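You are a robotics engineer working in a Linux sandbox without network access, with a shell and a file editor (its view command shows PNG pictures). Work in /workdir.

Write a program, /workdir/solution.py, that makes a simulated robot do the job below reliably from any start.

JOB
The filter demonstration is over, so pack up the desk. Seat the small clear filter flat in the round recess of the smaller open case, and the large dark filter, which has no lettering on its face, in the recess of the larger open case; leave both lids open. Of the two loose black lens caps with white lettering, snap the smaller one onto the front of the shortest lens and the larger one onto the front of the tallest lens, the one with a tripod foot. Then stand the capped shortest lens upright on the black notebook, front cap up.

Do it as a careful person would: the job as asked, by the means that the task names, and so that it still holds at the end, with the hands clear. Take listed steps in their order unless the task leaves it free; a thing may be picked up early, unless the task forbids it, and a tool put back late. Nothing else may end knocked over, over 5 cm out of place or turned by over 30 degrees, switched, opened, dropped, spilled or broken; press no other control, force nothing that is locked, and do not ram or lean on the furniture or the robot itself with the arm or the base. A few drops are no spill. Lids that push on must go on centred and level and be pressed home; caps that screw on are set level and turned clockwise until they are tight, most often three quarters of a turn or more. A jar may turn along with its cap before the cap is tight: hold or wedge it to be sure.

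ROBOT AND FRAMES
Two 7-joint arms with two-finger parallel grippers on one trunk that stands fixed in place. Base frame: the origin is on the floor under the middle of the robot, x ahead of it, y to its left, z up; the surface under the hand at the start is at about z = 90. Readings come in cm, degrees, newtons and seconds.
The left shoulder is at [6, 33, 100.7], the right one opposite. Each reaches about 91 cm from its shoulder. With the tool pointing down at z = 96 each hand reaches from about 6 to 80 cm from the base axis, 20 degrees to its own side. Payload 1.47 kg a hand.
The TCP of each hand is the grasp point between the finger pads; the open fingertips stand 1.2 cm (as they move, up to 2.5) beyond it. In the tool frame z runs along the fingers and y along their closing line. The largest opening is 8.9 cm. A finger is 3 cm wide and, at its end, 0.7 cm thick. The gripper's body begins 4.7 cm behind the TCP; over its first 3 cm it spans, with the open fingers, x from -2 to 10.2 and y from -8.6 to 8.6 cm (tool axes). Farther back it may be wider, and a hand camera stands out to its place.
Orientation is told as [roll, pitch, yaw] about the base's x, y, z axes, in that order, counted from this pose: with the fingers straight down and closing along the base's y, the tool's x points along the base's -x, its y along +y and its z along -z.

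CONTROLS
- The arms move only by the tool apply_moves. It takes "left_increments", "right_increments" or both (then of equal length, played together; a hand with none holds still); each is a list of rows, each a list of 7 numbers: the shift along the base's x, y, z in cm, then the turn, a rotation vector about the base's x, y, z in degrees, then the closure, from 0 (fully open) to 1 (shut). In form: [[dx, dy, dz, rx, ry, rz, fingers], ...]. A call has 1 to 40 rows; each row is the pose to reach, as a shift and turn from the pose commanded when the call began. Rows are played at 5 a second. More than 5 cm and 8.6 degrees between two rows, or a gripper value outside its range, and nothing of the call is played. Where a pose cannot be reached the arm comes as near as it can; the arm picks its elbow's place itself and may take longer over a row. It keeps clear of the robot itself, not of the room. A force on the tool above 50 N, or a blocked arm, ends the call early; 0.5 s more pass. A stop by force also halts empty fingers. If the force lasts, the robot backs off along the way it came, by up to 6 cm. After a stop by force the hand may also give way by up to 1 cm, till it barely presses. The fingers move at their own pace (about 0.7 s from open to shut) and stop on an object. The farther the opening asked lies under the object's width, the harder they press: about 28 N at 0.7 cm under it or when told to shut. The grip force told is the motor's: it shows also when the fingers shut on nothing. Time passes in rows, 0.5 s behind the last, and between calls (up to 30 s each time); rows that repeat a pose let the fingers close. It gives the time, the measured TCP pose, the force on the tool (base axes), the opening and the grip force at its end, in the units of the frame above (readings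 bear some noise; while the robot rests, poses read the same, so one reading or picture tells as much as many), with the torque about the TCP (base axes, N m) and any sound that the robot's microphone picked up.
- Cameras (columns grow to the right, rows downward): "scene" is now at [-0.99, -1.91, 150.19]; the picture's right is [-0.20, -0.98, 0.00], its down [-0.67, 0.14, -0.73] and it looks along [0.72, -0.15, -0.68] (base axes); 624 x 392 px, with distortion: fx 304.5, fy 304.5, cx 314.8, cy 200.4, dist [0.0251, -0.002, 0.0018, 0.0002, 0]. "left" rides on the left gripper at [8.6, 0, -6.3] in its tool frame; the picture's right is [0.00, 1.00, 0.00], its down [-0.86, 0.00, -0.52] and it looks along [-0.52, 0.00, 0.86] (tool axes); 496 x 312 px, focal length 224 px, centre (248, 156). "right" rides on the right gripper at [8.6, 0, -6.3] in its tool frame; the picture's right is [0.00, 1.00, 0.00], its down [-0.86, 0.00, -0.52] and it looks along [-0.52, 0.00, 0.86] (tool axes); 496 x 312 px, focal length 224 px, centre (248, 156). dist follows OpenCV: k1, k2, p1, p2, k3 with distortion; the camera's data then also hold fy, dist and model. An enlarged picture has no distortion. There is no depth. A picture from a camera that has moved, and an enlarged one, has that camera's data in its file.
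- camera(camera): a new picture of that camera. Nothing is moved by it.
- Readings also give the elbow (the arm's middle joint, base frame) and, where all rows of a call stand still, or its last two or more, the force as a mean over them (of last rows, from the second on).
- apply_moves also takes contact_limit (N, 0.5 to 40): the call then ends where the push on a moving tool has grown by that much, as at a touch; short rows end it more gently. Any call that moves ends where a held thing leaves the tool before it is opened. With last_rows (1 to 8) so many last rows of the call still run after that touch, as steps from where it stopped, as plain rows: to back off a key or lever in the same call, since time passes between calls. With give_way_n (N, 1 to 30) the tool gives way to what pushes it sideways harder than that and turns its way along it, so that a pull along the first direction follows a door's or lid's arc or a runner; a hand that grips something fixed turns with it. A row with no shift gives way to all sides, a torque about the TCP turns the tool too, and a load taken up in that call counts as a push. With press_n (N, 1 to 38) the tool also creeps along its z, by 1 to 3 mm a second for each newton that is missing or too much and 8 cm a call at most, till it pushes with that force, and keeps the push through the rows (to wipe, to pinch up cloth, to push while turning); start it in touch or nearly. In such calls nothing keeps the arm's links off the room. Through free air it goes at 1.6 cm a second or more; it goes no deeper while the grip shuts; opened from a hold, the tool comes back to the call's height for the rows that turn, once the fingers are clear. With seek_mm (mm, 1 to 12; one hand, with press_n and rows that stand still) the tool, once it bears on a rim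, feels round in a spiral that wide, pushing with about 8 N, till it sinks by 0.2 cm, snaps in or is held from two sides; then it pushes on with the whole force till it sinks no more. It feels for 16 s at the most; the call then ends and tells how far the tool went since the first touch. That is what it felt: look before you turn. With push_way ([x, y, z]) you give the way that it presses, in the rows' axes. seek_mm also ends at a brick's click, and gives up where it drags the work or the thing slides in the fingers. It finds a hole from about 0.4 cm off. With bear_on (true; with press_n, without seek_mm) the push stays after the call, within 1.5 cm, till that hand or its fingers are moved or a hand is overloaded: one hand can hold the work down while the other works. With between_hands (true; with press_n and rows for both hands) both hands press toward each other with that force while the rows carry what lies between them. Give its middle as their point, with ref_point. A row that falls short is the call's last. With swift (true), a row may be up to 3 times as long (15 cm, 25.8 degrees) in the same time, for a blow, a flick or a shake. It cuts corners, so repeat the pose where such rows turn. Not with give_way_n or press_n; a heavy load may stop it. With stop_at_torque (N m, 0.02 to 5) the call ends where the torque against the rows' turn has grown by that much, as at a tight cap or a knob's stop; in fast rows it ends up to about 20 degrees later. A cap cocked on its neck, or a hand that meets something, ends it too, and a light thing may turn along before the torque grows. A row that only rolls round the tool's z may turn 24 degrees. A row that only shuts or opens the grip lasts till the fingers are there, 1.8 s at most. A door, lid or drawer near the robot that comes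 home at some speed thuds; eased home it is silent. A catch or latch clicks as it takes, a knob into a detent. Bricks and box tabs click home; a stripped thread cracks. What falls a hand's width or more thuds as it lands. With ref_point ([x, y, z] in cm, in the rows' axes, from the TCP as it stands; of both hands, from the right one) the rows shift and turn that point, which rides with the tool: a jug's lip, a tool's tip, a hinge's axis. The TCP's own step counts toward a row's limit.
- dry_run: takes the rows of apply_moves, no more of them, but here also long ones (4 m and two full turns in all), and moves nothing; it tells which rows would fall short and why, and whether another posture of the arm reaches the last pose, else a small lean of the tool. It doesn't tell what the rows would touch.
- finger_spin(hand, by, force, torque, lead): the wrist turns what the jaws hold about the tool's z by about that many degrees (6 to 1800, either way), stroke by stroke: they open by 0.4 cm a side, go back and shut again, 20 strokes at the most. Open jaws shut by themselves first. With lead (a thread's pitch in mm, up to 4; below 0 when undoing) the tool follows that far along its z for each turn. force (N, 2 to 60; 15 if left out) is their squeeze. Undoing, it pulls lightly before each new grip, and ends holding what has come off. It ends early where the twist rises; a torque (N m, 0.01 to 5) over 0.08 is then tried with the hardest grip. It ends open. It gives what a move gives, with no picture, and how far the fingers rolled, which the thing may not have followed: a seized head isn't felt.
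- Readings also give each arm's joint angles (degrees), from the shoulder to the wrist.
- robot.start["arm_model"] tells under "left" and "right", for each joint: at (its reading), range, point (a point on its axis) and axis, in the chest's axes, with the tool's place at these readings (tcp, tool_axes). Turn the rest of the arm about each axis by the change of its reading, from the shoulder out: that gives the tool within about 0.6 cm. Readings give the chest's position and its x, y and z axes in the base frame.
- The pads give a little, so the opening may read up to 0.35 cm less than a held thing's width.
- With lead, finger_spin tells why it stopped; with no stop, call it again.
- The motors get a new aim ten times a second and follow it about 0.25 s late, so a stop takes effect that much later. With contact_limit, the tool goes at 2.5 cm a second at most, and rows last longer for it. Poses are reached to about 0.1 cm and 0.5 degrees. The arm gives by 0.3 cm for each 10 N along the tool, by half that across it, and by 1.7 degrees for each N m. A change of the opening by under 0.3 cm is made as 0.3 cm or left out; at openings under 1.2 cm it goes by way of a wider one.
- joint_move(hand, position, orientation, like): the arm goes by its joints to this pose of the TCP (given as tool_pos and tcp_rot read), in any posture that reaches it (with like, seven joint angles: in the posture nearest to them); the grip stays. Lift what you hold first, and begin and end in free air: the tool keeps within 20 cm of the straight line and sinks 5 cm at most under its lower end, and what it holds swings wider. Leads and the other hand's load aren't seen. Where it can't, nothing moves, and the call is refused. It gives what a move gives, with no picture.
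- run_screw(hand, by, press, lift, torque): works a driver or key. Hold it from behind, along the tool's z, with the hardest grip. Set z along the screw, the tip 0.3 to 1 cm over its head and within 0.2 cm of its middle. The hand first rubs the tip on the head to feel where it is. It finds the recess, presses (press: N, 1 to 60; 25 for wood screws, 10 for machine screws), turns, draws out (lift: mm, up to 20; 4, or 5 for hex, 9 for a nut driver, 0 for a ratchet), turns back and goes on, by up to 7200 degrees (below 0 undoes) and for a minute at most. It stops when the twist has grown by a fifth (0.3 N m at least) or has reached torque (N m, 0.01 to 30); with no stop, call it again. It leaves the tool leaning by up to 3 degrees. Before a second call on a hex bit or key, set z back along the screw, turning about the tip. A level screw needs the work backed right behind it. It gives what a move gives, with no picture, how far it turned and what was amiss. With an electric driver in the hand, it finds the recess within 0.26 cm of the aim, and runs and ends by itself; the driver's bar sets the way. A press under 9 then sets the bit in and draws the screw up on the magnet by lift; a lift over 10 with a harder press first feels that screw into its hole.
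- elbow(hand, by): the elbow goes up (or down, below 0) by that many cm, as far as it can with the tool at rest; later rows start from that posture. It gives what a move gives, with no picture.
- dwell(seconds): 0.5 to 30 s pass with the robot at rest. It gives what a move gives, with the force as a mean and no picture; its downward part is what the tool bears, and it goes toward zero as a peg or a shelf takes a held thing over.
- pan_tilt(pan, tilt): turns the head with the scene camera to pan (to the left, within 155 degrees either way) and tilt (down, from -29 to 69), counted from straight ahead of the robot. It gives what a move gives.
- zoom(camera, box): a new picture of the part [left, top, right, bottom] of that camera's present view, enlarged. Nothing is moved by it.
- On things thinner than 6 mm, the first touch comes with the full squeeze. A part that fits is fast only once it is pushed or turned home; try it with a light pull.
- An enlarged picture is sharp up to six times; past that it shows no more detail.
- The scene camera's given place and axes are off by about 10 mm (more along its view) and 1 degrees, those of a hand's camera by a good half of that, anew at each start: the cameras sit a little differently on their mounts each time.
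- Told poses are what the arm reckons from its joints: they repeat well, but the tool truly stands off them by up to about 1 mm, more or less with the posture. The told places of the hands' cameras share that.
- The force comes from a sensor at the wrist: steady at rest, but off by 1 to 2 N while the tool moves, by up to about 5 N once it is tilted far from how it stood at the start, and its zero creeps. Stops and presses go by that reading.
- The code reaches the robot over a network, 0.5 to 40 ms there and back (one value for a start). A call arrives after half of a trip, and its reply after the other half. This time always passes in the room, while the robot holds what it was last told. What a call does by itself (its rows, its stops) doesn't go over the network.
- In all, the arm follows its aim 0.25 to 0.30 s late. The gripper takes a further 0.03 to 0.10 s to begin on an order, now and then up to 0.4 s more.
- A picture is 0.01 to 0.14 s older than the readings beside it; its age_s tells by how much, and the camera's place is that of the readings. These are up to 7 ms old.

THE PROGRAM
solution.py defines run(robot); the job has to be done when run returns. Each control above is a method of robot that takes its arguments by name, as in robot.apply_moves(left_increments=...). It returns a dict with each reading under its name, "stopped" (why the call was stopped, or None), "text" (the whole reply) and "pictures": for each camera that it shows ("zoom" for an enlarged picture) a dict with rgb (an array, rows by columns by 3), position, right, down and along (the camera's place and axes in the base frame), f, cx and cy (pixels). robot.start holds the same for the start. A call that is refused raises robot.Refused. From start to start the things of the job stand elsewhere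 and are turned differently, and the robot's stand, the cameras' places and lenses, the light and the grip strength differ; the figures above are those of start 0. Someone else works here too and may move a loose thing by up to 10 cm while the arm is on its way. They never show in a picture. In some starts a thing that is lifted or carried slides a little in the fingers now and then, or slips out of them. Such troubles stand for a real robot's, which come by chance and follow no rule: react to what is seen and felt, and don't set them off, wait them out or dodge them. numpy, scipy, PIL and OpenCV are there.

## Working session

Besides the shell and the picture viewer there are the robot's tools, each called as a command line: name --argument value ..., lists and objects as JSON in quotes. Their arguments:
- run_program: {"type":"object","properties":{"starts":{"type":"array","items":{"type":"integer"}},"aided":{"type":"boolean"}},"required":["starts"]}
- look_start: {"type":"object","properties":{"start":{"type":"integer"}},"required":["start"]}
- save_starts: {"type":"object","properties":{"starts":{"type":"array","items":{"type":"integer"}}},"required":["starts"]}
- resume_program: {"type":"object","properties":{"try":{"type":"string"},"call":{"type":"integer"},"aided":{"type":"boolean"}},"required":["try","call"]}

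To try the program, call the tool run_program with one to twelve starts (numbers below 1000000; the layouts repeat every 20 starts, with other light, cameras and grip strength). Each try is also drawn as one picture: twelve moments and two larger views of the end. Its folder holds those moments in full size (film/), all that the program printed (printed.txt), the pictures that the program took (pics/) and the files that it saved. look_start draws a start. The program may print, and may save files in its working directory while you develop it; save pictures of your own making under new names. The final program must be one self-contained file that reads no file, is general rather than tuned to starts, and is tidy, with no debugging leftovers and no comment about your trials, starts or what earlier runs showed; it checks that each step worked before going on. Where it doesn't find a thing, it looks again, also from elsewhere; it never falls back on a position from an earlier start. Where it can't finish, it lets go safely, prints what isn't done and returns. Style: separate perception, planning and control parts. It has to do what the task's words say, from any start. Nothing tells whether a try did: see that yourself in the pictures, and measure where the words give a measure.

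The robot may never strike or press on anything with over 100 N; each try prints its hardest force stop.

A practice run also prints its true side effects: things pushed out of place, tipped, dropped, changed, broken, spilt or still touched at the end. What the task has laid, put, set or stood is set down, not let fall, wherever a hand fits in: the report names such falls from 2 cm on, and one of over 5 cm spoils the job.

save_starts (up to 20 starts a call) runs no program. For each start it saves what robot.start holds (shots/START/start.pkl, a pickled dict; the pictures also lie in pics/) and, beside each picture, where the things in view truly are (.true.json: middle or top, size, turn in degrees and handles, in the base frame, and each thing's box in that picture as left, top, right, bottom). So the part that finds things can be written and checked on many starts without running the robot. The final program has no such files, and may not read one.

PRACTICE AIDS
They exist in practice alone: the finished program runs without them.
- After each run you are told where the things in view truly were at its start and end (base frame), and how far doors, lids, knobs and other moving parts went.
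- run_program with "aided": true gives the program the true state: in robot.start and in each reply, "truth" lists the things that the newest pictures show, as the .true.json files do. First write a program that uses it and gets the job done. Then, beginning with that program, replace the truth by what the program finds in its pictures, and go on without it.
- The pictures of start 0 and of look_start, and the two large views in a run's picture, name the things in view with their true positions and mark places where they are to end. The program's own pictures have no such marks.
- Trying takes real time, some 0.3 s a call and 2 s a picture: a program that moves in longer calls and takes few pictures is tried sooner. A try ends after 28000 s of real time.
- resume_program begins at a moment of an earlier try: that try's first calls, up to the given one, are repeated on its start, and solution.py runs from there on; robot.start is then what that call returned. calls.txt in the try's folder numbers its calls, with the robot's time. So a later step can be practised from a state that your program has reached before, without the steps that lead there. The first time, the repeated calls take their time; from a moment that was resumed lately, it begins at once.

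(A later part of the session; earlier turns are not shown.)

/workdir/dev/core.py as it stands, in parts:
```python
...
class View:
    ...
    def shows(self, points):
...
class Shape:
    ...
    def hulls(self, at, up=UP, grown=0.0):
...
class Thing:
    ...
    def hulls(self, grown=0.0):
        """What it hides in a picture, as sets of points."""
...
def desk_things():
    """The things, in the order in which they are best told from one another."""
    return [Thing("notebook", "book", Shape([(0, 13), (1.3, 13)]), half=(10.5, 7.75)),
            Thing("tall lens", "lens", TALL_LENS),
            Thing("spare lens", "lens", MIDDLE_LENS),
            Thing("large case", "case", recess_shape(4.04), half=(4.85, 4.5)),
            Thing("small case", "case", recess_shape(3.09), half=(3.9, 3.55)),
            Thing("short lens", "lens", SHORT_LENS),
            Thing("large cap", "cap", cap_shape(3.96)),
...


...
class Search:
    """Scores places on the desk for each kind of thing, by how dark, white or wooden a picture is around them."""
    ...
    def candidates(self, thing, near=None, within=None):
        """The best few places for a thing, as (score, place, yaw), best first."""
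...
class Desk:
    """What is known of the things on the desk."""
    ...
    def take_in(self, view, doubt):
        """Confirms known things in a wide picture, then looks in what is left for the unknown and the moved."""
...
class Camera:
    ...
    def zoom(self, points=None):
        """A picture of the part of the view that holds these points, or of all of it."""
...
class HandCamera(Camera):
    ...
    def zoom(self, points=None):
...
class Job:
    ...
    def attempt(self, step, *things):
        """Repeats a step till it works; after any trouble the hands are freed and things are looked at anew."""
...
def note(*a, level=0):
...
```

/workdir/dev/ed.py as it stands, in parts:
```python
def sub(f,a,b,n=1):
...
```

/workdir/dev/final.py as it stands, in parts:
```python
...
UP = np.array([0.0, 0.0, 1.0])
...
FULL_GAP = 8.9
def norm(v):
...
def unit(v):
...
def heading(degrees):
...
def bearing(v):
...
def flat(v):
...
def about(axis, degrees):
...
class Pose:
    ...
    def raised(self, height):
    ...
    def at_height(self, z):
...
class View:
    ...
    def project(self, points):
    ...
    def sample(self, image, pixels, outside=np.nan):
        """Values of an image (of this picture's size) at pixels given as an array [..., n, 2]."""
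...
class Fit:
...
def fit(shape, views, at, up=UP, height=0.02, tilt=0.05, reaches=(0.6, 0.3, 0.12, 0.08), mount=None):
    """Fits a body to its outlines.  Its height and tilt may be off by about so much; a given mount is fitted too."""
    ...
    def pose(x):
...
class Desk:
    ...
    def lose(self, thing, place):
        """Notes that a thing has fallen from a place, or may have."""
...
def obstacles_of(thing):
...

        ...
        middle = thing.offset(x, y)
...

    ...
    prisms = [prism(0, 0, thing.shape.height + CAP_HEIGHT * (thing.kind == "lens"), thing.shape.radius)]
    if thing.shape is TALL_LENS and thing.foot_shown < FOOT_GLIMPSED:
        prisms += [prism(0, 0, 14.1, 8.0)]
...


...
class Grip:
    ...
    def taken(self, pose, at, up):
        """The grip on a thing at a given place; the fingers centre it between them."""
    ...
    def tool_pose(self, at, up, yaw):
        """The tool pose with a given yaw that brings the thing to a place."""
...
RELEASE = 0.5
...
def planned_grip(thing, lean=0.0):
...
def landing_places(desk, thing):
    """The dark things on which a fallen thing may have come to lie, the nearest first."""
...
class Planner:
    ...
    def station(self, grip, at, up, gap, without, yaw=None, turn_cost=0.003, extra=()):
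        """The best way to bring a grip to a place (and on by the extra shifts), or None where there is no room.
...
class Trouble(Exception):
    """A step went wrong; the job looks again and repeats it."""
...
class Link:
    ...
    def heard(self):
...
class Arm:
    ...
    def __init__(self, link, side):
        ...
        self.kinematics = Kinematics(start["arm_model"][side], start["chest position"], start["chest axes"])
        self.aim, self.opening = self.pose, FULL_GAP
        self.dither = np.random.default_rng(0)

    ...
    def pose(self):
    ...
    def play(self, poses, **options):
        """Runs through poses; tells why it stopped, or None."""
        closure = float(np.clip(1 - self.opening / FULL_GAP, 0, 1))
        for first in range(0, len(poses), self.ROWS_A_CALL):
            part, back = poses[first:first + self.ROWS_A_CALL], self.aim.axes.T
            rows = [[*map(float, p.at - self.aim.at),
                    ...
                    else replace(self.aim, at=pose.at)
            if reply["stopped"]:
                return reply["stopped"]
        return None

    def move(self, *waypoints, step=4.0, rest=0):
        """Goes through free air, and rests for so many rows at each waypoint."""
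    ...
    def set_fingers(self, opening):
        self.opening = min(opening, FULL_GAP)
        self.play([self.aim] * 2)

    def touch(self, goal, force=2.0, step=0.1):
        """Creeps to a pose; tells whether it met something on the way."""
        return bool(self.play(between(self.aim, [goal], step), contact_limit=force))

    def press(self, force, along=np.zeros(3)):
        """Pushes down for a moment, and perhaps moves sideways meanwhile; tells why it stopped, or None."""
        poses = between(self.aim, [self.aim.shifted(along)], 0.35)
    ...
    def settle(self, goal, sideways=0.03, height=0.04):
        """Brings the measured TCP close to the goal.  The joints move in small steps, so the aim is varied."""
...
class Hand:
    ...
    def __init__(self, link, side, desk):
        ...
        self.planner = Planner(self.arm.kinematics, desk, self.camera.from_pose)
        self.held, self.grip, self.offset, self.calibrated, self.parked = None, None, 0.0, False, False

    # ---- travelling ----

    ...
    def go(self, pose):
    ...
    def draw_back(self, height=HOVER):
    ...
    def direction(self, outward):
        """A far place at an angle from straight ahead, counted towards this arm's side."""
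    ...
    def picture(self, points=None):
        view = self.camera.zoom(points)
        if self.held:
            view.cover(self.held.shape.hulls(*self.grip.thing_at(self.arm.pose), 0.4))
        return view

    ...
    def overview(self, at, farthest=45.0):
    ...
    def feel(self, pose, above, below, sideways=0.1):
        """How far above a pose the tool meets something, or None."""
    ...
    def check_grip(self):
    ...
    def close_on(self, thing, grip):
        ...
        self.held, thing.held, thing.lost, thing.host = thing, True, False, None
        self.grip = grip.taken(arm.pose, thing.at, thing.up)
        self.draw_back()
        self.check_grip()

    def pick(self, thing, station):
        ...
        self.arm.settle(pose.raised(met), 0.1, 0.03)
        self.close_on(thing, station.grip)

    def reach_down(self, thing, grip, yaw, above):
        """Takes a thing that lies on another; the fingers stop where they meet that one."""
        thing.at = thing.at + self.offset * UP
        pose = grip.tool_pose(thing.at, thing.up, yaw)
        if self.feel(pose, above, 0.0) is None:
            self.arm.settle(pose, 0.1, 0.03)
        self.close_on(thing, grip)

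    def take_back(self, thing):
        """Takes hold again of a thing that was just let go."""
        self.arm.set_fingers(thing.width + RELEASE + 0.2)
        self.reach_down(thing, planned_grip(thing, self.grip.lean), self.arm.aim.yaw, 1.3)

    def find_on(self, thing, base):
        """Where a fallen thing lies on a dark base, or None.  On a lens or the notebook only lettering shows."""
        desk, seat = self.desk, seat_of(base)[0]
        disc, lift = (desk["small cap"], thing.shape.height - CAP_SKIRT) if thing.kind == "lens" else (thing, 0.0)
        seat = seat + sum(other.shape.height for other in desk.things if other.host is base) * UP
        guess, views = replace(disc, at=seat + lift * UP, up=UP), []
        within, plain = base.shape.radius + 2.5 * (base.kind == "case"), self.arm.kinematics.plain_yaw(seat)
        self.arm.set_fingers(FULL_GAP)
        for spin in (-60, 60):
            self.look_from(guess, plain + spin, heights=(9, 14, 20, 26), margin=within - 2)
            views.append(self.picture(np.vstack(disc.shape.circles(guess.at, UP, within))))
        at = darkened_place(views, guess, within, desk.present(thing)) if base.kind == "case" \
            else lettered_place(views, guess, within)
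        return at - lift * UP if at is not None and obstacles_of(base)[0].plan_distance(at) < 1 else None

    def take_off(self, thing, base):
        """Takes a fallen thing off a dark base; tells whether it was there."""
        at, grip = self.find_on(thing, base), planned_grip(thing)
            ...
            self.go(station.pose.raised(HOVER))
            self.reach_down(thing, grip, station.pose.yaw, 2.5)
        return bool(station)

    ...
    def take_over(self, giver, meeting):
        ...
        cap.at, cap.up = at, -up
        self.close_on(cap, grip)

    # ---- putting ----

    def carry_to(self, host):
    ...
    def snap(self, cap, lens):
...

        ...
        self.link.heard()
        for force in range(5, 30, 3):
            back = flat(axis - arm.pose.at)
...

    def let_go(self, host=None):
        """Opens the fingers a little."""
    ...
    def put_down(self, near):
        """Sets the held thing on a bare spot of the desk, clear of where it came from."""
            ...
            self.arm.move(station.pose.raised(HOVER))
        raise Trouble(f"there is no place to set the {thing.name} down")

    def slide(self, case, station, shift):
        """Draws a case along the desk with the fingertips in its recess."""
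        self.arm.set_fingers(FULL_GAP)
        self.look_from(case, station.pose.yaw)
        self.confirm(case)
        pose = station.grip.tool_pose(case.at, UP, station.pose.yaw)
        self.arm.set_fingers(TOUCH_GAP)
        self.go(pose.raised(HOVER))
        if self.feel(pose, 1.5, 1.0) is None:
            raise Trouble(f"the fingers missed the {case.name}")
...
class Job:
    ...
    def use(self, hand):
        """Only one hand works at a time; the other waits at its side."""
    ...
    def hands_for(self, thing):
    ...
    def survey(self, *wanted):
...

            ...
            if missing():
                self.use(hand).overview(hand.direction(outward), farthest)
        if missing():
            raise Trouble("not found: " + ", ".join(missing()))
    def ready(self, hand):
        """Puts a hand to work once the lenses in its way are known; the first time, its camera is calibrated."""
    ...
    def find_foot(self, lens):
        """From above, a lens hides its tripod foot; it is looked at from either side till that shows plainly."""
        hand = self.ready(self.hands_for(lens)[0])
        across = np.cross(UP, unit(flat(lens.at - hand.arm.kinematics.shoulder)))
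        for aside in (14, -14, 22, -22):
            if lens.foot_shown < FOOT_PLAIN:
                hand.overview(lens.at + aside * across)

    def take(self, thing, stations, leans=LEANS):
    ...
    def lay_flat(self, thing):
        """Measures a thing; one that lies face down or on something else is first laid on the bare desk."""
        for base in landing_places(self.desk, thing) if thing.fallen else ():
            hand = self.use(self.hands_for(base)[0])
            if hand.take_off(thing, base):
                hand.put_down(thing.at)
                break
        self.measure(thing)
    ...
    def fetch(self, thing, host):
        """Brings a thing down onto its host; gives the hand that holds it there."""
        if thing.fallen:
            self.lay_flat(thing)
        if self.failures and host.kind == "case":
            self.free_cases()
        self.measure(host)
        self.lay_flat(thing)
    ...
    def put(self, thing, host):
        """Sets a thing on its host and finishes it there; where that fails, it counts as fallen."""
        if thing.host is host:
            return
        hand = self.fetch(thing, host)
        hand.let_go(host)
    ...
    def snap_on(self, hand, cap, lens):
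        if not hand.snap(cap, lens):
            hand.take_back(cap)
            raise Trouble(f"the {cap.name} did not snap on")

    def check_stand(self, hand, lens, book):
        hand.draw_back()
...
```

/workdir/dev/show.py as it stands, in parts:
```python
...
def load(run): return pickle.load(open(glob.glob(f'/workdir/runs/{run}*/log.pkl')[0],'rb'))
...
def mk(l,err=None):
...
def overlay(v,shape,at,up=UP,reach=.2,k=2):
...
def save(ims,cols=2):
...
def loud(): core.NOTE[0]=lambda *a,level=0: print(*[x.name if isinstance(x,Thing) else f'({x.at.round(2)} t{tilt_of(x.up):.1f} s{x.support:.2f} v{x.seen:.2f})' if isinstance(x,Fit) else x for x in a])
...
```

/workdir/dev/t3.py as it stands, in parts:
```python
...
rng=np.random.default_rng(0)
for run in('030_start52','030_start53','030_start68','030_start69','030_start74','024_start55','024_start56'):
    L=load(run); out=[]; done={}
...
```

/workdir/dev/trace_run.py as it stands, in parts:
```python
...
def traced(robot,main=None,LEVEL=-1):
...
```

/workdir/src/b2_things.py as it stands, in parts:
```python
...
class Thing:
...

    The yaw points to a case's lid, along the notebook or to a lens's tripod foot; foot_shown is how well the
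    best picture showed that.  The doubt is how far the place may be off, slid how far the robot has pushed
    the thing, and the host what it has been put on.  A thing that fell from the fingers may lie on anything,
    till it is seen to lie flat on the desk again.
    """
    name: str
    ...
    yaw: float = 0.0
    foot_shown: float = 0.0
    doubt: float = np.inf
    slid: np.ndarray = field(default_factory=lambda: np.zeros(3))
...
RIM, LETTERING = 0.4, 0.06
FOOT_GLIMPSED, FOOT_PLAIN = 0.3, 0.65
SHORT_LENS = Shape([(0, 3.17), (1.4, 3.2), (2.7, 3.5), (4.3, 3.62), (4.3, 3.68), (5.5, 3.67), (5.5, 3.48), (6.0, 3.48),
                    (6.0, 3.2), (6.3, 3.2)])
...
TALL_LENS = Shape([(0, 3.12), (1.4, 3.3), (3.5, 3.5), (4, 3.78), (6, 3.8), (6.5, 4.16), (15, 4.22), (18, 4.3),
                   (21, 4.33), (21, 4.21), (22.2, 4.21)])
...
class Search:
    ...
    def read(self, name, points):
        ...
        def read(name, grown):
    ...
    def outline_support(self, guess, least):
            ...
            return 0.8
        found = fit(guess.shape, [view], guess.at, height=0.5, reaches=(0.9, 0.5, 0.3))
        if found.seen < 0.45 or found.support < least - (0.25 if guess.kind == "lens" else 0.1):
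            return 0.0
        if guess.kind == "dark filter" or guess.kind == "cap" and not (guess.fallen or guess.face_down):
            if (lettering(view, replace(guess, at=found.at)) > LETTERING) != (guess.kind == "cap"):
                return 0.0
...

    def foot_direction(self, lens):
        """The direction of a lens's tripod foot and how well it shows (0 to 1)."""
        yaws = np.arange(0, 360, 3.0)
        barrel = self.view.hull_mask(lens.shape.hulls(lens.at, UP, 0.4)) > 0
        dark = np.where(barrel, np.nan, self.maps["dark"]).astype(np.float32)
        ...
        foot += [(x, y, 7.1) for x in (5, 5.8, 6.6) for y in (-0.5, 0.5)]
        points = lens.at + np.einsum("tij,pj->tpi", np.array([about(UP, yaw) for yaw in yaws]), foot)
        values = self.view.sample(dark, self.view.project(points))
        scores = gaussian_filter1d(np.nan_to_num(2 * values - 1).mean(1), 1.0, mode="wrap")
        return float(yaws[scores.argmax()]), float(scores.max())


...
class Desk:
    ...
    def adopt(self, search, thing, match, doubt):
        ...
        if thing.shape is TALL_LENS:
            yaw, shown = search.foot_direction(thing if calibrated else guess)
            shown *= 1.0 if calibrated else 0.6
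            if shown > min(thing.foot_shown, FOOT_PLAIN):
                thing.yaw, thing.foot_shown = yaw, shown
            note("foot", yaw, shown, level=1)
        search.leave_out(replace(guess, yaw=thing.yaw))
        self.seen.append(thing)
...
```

View /workdir/view/a.png

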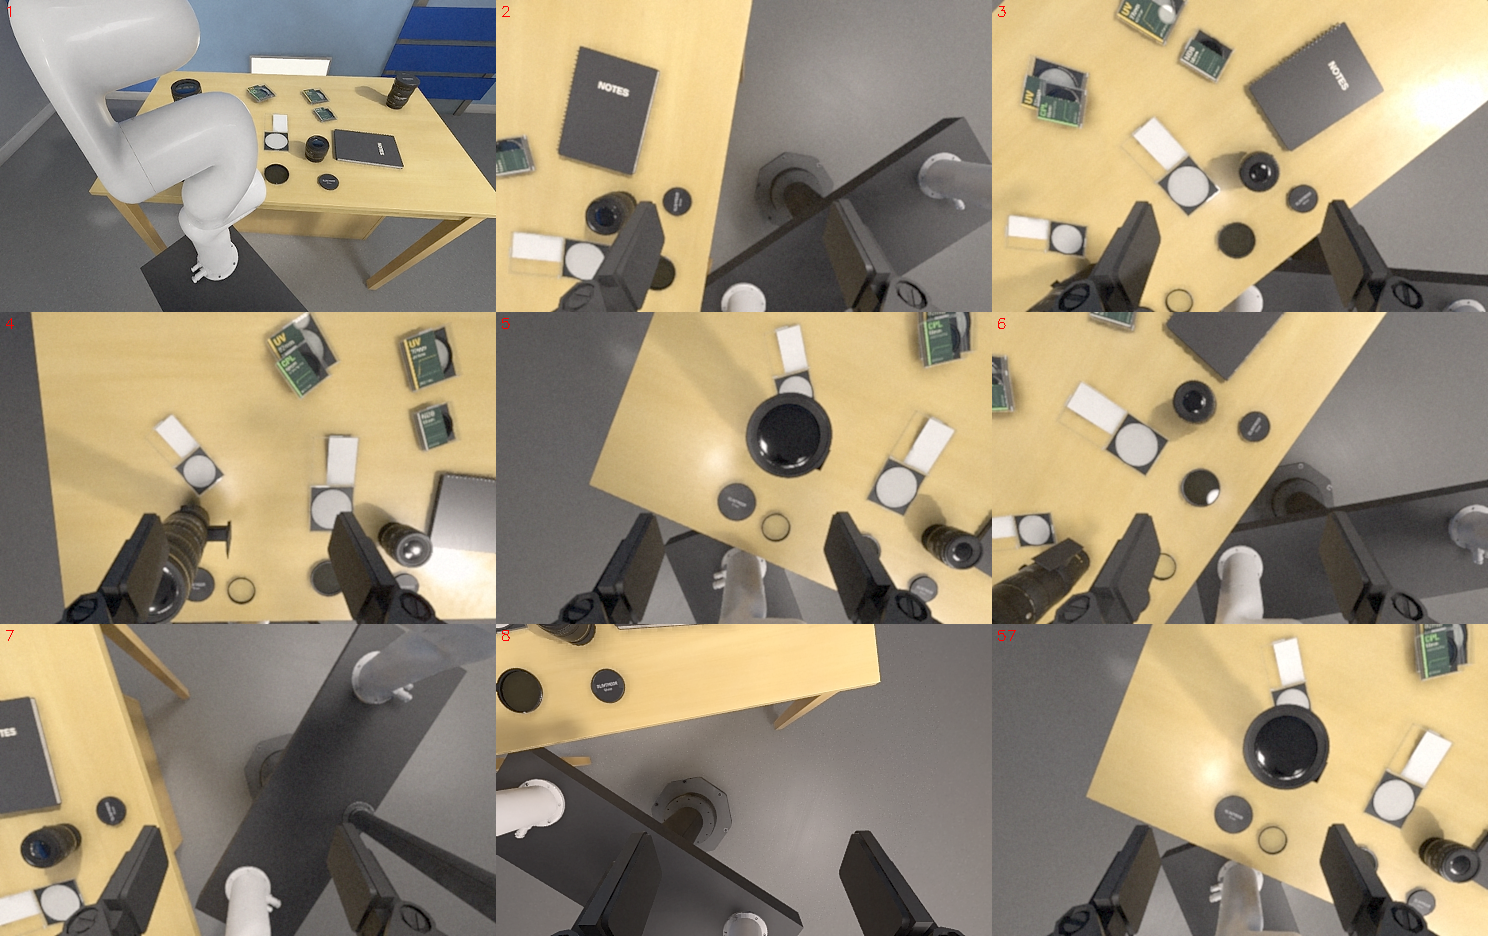

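```bash
cd /workdir/dev; cat > t5.py <<'EOF'
from show import *
def view(l):
    v=mk(l,np.zeros(6)); v.covered=np.unpackbits(l['covered'])[:v.covered.size].reshape(v.covered.shape); return v
ims=[]
for run,i in (('043_start89',5),('043_start89',57),('042_start89',5),('030_start69',5),('043_start89',4),('043_start89',6)):
    l=load(run)[i-1]; v=view(l); S=Search(v,90); lens=Desk()['tall lens']
    for score,at,yaw in S.candidates(lens)[:2]:
        f=fit(lens.shape,[v],at,height=0.5,reaches=(0.9,0.5,0.3))
        print(run,i,round(score,2),at.round(1),v.shows(np.vstack(replace(lens,at=at).hulls())),f.at.round(2),round(f.support,2),round(f.seen,2))
    c=S.candidates(lens)
    if c: ims.append(overlay(v,lens.shape,fit(lens.shape,[v],c[0][1],height=0.5,reaches=(0.9,0.5,0.3)).at,reach=.9,k=1.5))
save(ims)
EOF
python3 t5.py
```

```text
043_start89 5 0.89 [22.6 65.7 90. ] True [22.63 65.16 88.81] 0.96 1.0
043_start89 5 0.42 [24.5 62.9 90. ] True [24.92 63.06 90.02] 0.04 1.0
043_start89 57 0.87 [22.6 65.7 90. ] True [22.61 65.18 88.79] 0.96 1.0
043_start89 57 0.41 [24.6 63.  90. ] True [25.05 63.14 89.98] 0.04 1.0
042_start89 5 0.89 [22.6 65.7 90. ] True [22.61 65.16 88.81] 0.95 1.0
042_start89 5 0.41 [24.6 62.9 90. ] True [25.11 63.02 90.02] 0.06 1.0
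030_start69 5 0.81 [23.4 64.2 90. ] True [22.64 64.9  90.44] 0.98 1.0
030_start69 5 0.43 [12.7 55.9 90. ] True [12.7  55.75 89.77] 0.14 1.0
043_start89 4 0.51 [24.7 64.4 90. ] False [26.23 64.89 90.25] 0.15 0.66
```

View /workdir/view/a.png

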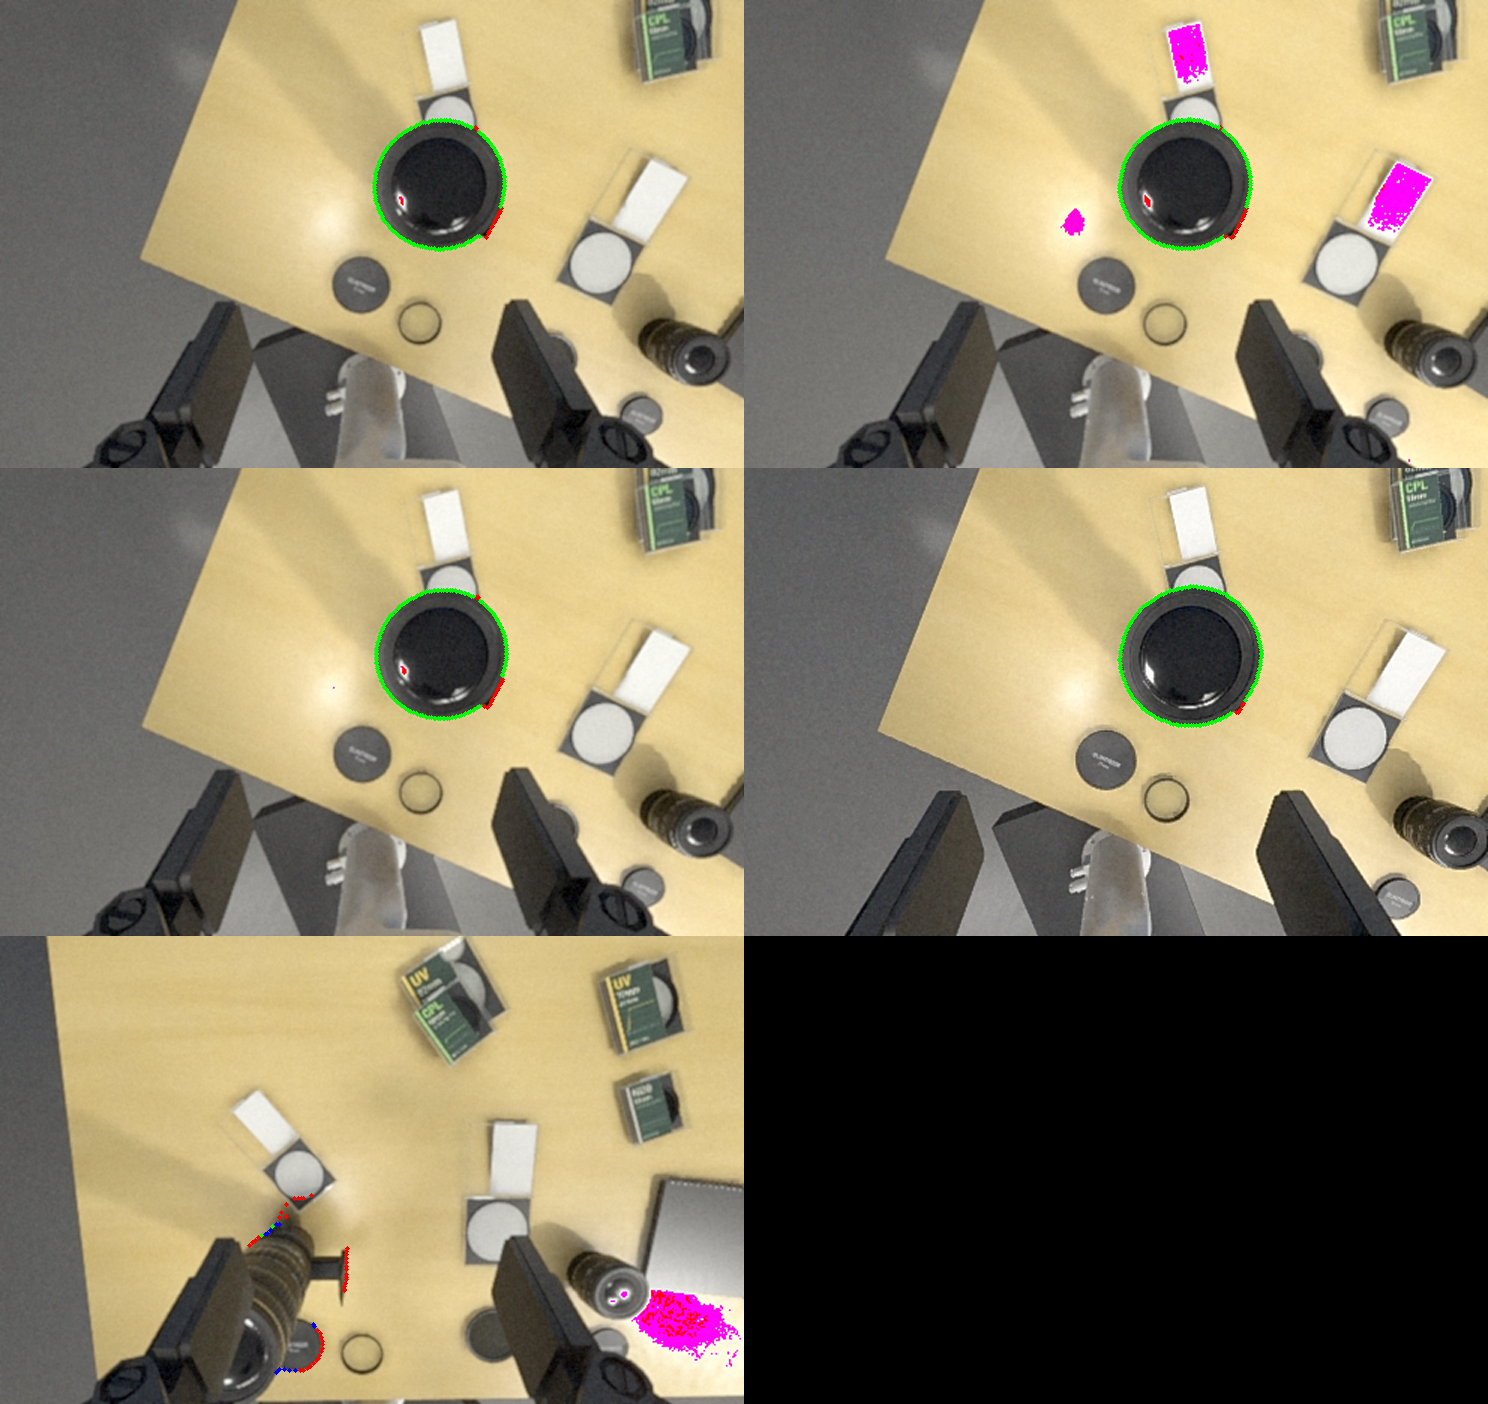

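```bash
cd /workdir/dev; cat > t6.py <<'EOF'
from t5 import view
from show import *
L=load('043_start89'); D=Desk()
for i,l in enumerate(L[:4]): D.take_in(view(l),3.5 if l['cam']=='scene' else 1.5)
om=Search.match
def m(self,thing,within,least=None):
    if thing.name=='tall lens':
        for score,at,yaw in self.candidates(thing,thing.at,within):
            f=fit(thing.shape,[self.view],at,height=0.5,reaches=(0.9,0.5,0.3)); print('  cand',round(score,2),at.round(1),f.at.round(2),round(f.support,2))
    return om(self,thing,within,least)
Search.match=m; loud()
D.take_in(view(L[4]),1.5)
EOF
python3 t6.py | tail -22
```

```text
043_start89 5 0.89 [22.6 65.7 90. ] True [22.63 65.16 88.81] 0.96 1.0
043_start89 5 0.42 [24.5 62.9 90. ] True [24.92 63.06 90.02] 0.04 1.0
043_start89 57 0.87 [22.6 65.7 90. ] True [22.61 65.18 88.79] 0.96 1.0
043_start89 57 0.41 [24.6 63.  90. ] True [25.05 63.14 89.98] 0.04 1.0
042_start89 5 0.89 [22.6 65.7 90. ] True [22.61 65.16 88.81] 0.95 1.0
042_start89 5 0.41 [24.6 62.9 90. ] True [25.11 63.02 90.02] 0.06 1.0
030_start69 5 0.81 [23.4 64.2 90. ] True [22.64 64.9  90.44] 0.98 1.0
030_start69 5 0.43 [12.7 55.9 90. ] True [12.7  55.75 89.77] 0.14 1.0
043_start89 4 0.51 [24.7 64.4 90. ] False [26.23 64.89 90.25] 0.15 0.66
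seen large case 0.92 [43.02 47.76 90.32] 44 
seen small case 0.34 [30.35 71.36 90.32] 84 
seen short lens 0.72 [47.59 35.02 90.  ] 0 
seen clear filter 0.8 [18.31 48.4  90.  ] 0 
  cand 0.75 [23.2 63.7 90. ] [22.85 63.98 89.93] 0.21
  cand 0.53 [24.4 66.7 90. ] [23.54 66.29 90.12] 0.24
  cand 0.38 [13.1 56.3 90. ] [12.75 56.47 89.85] 0.15
seen large cap 1.0 [12.86 55.82 90.  ] 0 MOVED
  cand 0.75 [23.2 63.7 90. ] [22.85 63.98 89.93] 0.21
  cand 0.53 [24.4 66.7 90. ] [23.54 66.29 90.12] 0.24
```

```bash
cd /workdir/dev; cat bench.py | head -50; PYTHONPATH=. python3 - <<'EOF'
from ed import sub
# --- the foot: evidence adds up over pictures
sub('b2_things.py','''    The yaw points to a case's lid, along the notebook or to a lens's tripod foot; foot_shown is how well the
    best picture showed that.  The doubt is how far the place may be off, slid how far the robot has pushed
    the thing, and the host what it has been put on.  A thing that fell from the fingers may lie on anything,
    till it is seen to lie flat on the desk again.
''','''    The yaw points to a case's lid, along the notebook or to a lens's tripod foot, for which all pictures vote.
    The doubt is how far the place may be off, slid how far the robot has pushed the thing, and the host what
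    it has been put on.  A thing that fell from the fingers may lie on anything, till it is seen to lie flat
    on the desk again.
''')
sub('b2_things.py','''    foot_shown: float = 0.0
''','''    foot_votes: np.ndarray = field(default_factory=lambda: np.zeros(len(FOOT_YAWS)))
''')
sub('b2_things.py','''FOOT_GLIMPSED, FOOT_PLAIN = 0.3, 0.65
''','''FOOT_YAWS, FOOT_KNOWN = np.arange(0, 360, 3.0), 0.6
''')
sub('b2_things.py','''    def foot_direction(self, lens):
        """The direction of a lens's tripod foot and how well it shows (0 to 1)."""
        yaws = np.arange(0, 360, 3.0)
''','''    def foot_votes(self, lens):
        """For each direction, whether a lens's tripod foot shows there (1), is hidden (0) or is not there (-1)."""
''')
sub('b2_things.py','''np.array([about(UP, yaw) for yaw in yaws]), foot)
        values = self.view.sample(dark, self.view.project(points))
        scores = gaussian_filter1d(np.nan_to_num(2 * values - 1).mean(1), 1.0, mode="wrap")
        return float(yaws[scores.argmax()]), float(scores.max())
''','''np.array([about(UP, yaw) for yaw in FOOT_YAWS]), foot)
        values = self.view.sample(dark, self.view.project(points))
        return gaussian_filter1d(np.nan_to_num(2 * values - 1).mean(1), 1.0, mode="wrap")
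''')
sub('b2_things.py','''            yaw, shown = search.foot_direction(thing if calibrated else guess)
            shown *= 1.0 if calibrated else 0.6
            if shown > min(thing.foot_shown, FOOT_PLAIN):
                thing.yaw, thing.foot_shown = yaw, shown
            note("foot", yaw, shown, level=1)
''','''            votes = search.foot_votes(thing) if calibrated else 0.5 * search.foot_votes(guess)
            thing.foot_votes = votes if moved else thing.foot_votes + votes
            thing.yaw = float(FOOT_YAWS[thing.foot_votes.argmax()])
            note("foot", thing.yaw, thing.foot_votes.max(), FOOT_YAWS[votes.argmax()], votes.max(), level=1)
''')
sub('c_plan.py','''thing.foot_shown < FOOT_GLIMPSED:''','''thing.foot_votes.max() < FOOT_KNOWN:''')
sub('f_job.py','''        """From above, a lens hides its tripod foot; it is looked at from either side till that shows plainly."""
        hand = self.ready(self.hands_for(lens)[0])
        across = np.cross(UP, unit(flat(lens.at - hand.arm.kinematics.shoulder)))
        for aside in (14, -14, 22, -22):
            if lens.foot_shown < FOOT_PLAIN:
                hand.overview(lens.at + aside * across)
''','''        """From above, a lens hides its tripod foot; it is looked at from all round till that has shown plainly."""
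        hand = self.ready(self.hands_for(lens)[0])
        outward = bearing(lens.at - hand.arm.kinematics.shoulder)
        for turn in (180, 0, 130, -130, 50, -50):
            if lens.foot_votes.max() < 1.5 * FOOT_KNOWN:
                hand.overview(lens.at + 13 * heading(outward + turn))
''')
# --- a lens's outline is also tried from farther off
sub('b2_things.py','''        found = fit(guess.shape, [view], guess.at, height=0.5, reaches=(0.9, 0.5, 0.3))
        if found.seen''','''        found = fit(guess.shape, [view], guess.at, height=0.5, reaches=(0.9, 0.5, 0.3))
        if guess.shape is TALL_LENS and found.support < 0.6:
            wider = fit(guess.shape, [view], guess.at, height=0.5, reaches=(2.0, 0.9, 0.5, 0.3))
            found = wider if wider.support > 0.6 else found
        if found.seen''')
sub('f_job.py','''                self.use(hand).overview(hand.direction(outward), farthest)
''','''                self.use(hand).overview(hand.direction(outward + (0, 14, -14)[self.failures % 3]), farthest)
''')
# --- empty fingertips that lift off
sub('d_control.py','''        self.aim, self.opening = self.pose, FULL_GAP
''','''        self.aim, self.opening, self.loaded = self.pose, FULL_GAP, False
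''')
sub('d_control.py','''        """Runs through poses; tells why it stopped, or None."""
''','''        """Runs through poses; tells why it stopped, or None.

        Empty fingertips that lift off what they pressed on may be told to have lost it; then the move goes on."""
''')
sub('d_control.py','''            if reply["stopped"]:
                return reply["stopped"]
''','''            if reply["stopped"] and "left the tool" in reply["stopped"] and not self.loaded:
                reached = int(np.argmin([norm(p.at - pose.at) for p in part]))
                note("lifted off", reached)
                return self.play(poses[first + reached:], **options)
            if reply["stopped"]:
                return reply["stopped"]
''')
sub('d_control.py','''        self.opening = min(opening, FULL_GAP)
        self.play([self.aim] * 2)
''','''        self.opening = min(opening, FULL_GAP)
        self.play([self.aim] * 2)
        self.loaded = self.gripping

    def weigh(self):
        """How hard the tool is drawn down at rest, but for the sensor's zero."""
        self.play([self.aim] * 4)
        return -float(self.read("force")[2])
''')
EOF
bash build.sh; python3 lint.py final.py; python3 t6.py | tail -8
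```

```text
from show import *
import core
def view(l):
    m=Mount(); m.error=l['err']; v=View(l['pic'],m); v.covered=np.unpackbits(l['covered'])[:v.covered.size].reshape(v.covered.shape); return v
def true(l,n):
    t=l['T'][TN[n]]; c=np.array(t.get('top',t.get('centre')),float); c[2]=90.32 if 'case' in n else 90.; return c,t
if __name__=='__main__':
  L=load('016'); D=Desk()
  for fl,st in((12,.3),(40,.2),(80,.14),(200,.08)):
    core.EDGE_FLOOR,core.EDGE_STEP=fl,st; print(fl,st)
    for n,idx in(('clear filter',(16,17)),('dark filter',(33,34)),('short lens',(40,41)),('small cap',(43,44)),('large cap',(53,54)),('tall lens',(50,51)),('small case',(13,14))):
        V=[view(L[i-1]) for i in idx]; c,_=true(L[idx[0]-1],n); f=fit(D[n].shape,V,c+[.2,.1,.05],UP,.5,5.); print('  ',n,(f.at-c).round(2),round(tilt_of(f.up),1),round(f.support,2))
    for n,i in(('clear filter',19),('clear filter',21),('dark filter',36),('dark filter',38),('small cap',46),('small cap',48),('large cap',56)):
        l=L[i-1]; p,g=tool(l); sh=D[n].shape; G=Grip.planned(2*sh.radius,TIP_HEIGHT[D[n].kind]); at,up=G.thing_at(p); v=view(l)
        a=fit(sh,[v],at,up,reaches=(.3,.12,.08)); f=fit(sh,[v],at,up,.3,5.); print('   held',n,((a.at-at)@p.axes).round(2),round(a.support,2),((f.at-at)@p.axes).round(2),np.degrees((f.up-up)@p.axes)[:2].round(1),round(f.support,2))
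unused def run 2217
unused def weigh 1446
undefined set()
  cand 0.75 [23.2 63.7 90. ] [22.85 63.98 89.93] 0.21
  cand 0.53 [24.4 66.7 90. ] [23.54 66.29 90.12] 0.24
  cand 0.38 [13.1 56.3 90. ] [12.75 56.47 89.85] 0.15
seen large cap 1.0 [12.86 55.82 90.  ] 0 MOVED
  cand 0.75 [23.2 63.7 90. ] [22.85 63.98 89.93] 0.21
  cand 0.53 [24.4 66.7 90. ] [23.54 66.29 90.12] 0.24
foot 0.0 0.0 0.0 0.0
seen tall lens 0.72 [22.39 65.21 90.  ] 0 MOVED
```

```bash
cd /workdir/dev; PYTHONPATH=. python3 - <<'EOF'
from ed import sub
sub('e_hand.py','''        self.held, self.grip, self.offset, self.calibrated, self.parked = None, None, 0.0, False, False
''','''        self.held, self.grip, self.offset, self.calibrated, self.parked = None, None, 0.0, False, False
        self.tries_to_put_down = 0
''')
sub('e_hand.py','''        self.grip = grip.taken(arm.pose, thing.at, thing.up)
        self.draw_back()
        self.check_grip()
''','''        self.grip, self.tries_to_put_down = grip.taken(arm.pose, thing.at, thing.up), 0

    def lift(self):
        self.draw_back()
        if self.held:
            self.check_grip()
''')
sub('e_hand.py','''        self.close_on(thing, station.grip)

    def reach_down(self, thing, grip, yaw, above):
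        """Takes a thing that lies on another; the fingers stop where they meet that one."""
        thing.at = thing.at + self.offset * UP
        pose = grip.tool_pose(thing.at, thing.up, yaw)
        if self.feel(pose, above, 0.0) is None:
            self.arm.settle(pose, 0.1, 0.03)
        self.close_on(thing, grip)

    def take_back(self, thing):
        """Takes hold again of a thing that was just let go."""
        self.arm.set_fingers(thing.width + RELEASE + 0.2)
        self.reach_down(thing, planned_grip(thing, self.grip.lean), self.arm.aim.yaw, 1.3)
''','''        self.close_on(thing, station.grip)
        self.lift()

    def holds_fast(self, unloaded):
        """Tries the cap in the fingers with a light pull; a lens that comes along is set down again."""
        seat = self.arm.aim
        self.link.heard()
        self.arm.move(seat.raised(0.5), step=0.1)
        weight = self.arm.weigh() - unloaded
        note("light pull", weight, self.link.sounds)
        if weight < 1.6:
            return False
        self.arm.move(seat, step=0.1)
        return "pop" not in self.link.heard()

    def reach_down(self, thing, base, grip, yaw, above):
        """Takes a thing off a base; the fingers stop where they meet that.  A cap that is fast on a lens stays."""
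        thing.at = thing.at + self.offset * UP
        pose, unloaded = grip.tool_pose(thing.at, thing.up, yaw), self.arm.weigh()
        if self.feel(pose, above, 0.0) is None:
            self.arm.settle(pose, 0.1, 0.03)
        self.close_on(thing, grip)
        if base.kind == "lens" and self.holds_fast(unloaded):
            self.let_go(base)
            thing.fell_from = None
        self.lift()

    def take_back(self, thing):
        """Takes hold again of a thing that was just let go on its host."""
        self.arm.set_fingers(thing.width + RELEASE + 0.2)
        self.reach_down(thing, thing.host, planned_grip(thing, self.grip.lean), self.arm.aim.yaw, 1.3)
''')
sub('e_hand.py','''            self.reach_down(thing, grip, station.pose.yaw, 2.5)
''','''            self.reach_down(thing, base, grip, station.pose.yaw, 2.5)
''')
sub('e_hand.py','''        self.close_on(cap, grip)

''','''        self.close_on(cap, grip)
        self.lift()

''')
sub('e_hand.py','range(5, 30, 3)','range(5, 33, 3)')
sub('e_hand.py','''        raise Trouble(f"there is no place to set the {thing.name} down")
''','''        raise Trouble(f"there is no place to set the {thing.name} down")

    def put_straight_down(self):
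        """As a last resort, sets the held thing on whatever is below it."""
        thing = self.held
        self.arm.touch(self.arm.aim.at_height(self.desk.height), step=0.3)
        self.let_go()
        self.desk.lose(thing, thing.at)
        note("put straight down", thing)
        self.draw_back()
''')
sub('e_hand.py','''        if self.held:
            self.put_down(thing.at)''','''        self.tries_to_put_down += 1
        if self.held and self.tries_to_put_down > 2:
            self.put_straight_down()
        elif self.held:
            self.put_down(thing.at)''')
sub('f_job.py','''        """Measures a thing; one that lies face down or on something else is first laid on the bare desk."""
        for base in landing_places(self.desk, thing) if thing.fallen else ():
            hand = self.use(self.hands_for(base)[0])
            if hand.take_off(thing, base):
                hand.put_down(thing.at)
''','''        """Measures a thing; one that lies face down or loose on something else is first laid on the bare desk."""
        for base in landing_places(self.desk, thing) if thing.fallen else ():
            hand = self.use(self.hands_for(base)[0])
            if hand.take_off(thing, base):
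                if thing.host:
                    return
                hand.put_down(thing.at)
''')
sub('f_job.py','''        if thing.fallen:
            self.lay_flat(thing)
        if self.failures and host.kind''','''        if self.failures and host.kind''')
sub('f_job.py','''        if thing.host is host:
            return
        hand = self.fetch''','''        if thing.fallen:
            self.lay_flat(thing)
        if thing.host is host:
            return
        hand = self.fetch''')
sub('f_job.py','''            hand.take_back(cap)
            raise Trouble(f"the {cap.name} did not snap on")
''','''            hand.take_back(cap)
        if hand.held:
            raise Trouble(f"the {cap.name} did not snap on")
''')
EOF
bash build.sh; python3 lint.py final.py; awk 'length>120{print FNR": "$0}' final.py; cat exp_back.py
```

```text
unused def run 2252
undefined set()
"""practice main: the checks fail on purpose once or twice, to try taking things back"""
from trace_run import *
def main(rec):
    J=core.Job(rec); D=J.desk; H=core.Hand; n={}
    fr,sn,cs=H.feel_riding,H.snap,core.Job.check_stand
    def count(t): n[t.name]=n.get(t.name,0)+1; return n[t.name]
    def riding(self,disc,case):
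        r=fr(self,disc,case); k=count(disc)
        if k==2: raise Trouble('test: left in the case')
        return 1.0 if k==1 else r
    def snap(self,cap,lens):
        k=count(cap)
        if k>2: return sn(self,cap,lens)
        cap.at=flat(cap.at)+seat_of(lens)[0][2]*UP; cap.up=UP
        met=self.touch_down(cap.top,UP,TOUCH_GAP); cap.at=cap.at+met*UP; self.arm.move(self.arm.aim.raised(1.5),step=.5)
        if k==2: raise Trouble('test: left on the lens')
        return False
    H.feel_riding,H.snap=riding,snap
    J.do(); J.head.zoom()
```

```bash
cd /workdir; cat > dev/exp_fast.py <<'EOF'
"""practice main: snapped caps are doubted on purpose, and setting down is blocked once"""
from trace_run import *
def main(rec):
    J=core.Job(rec); D=J.desk; H=core.Hand; n={}
    sn,pd,lo=H.snap,H.put_down,H.lower_onto
    def count(t): n[t]=n.get(t,0)+1; return n[t]
    def snap(self,cap,lens):
        r=sn(self,cap,lens); return r and count(cap.name)>1
    H.snap=snap
    J.attempt(J.get_bearings)
    for cap,lens in J.caps:
        J.attempt(J.put,cap,lens); core.note('TEST first',cap,cap.host is lens)
        D.lose(cap,cap.at); J.attempt(J.put,cap,lens); core.note('TEST second',cap,cap.host is lens)
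    def lower(self,host,pose):
        if count('lower')==1: raise Trouble('test: not lowered')
        return lo(self,host,pose)
    def put_down(self,near):
        if count('down')<3: raise Trouble('test: no place')
        return pd(self,near)
    H.lower_onto,H.put_down=lower,put_down
    J.attempt(J.put,*J.filters[1])
    J.attempt(J.put,D['short lens'],D['notebook']); J.use(None); J.head.zoom()
EOF
cat > solution.py <<'EOF'
import sys; sys.path.insert(0,'/workdir/dev')
from trace_run import traced
from exp_fast import main
def run(robot): traced(robot,main)
EOF
```

```text
(no output)
```

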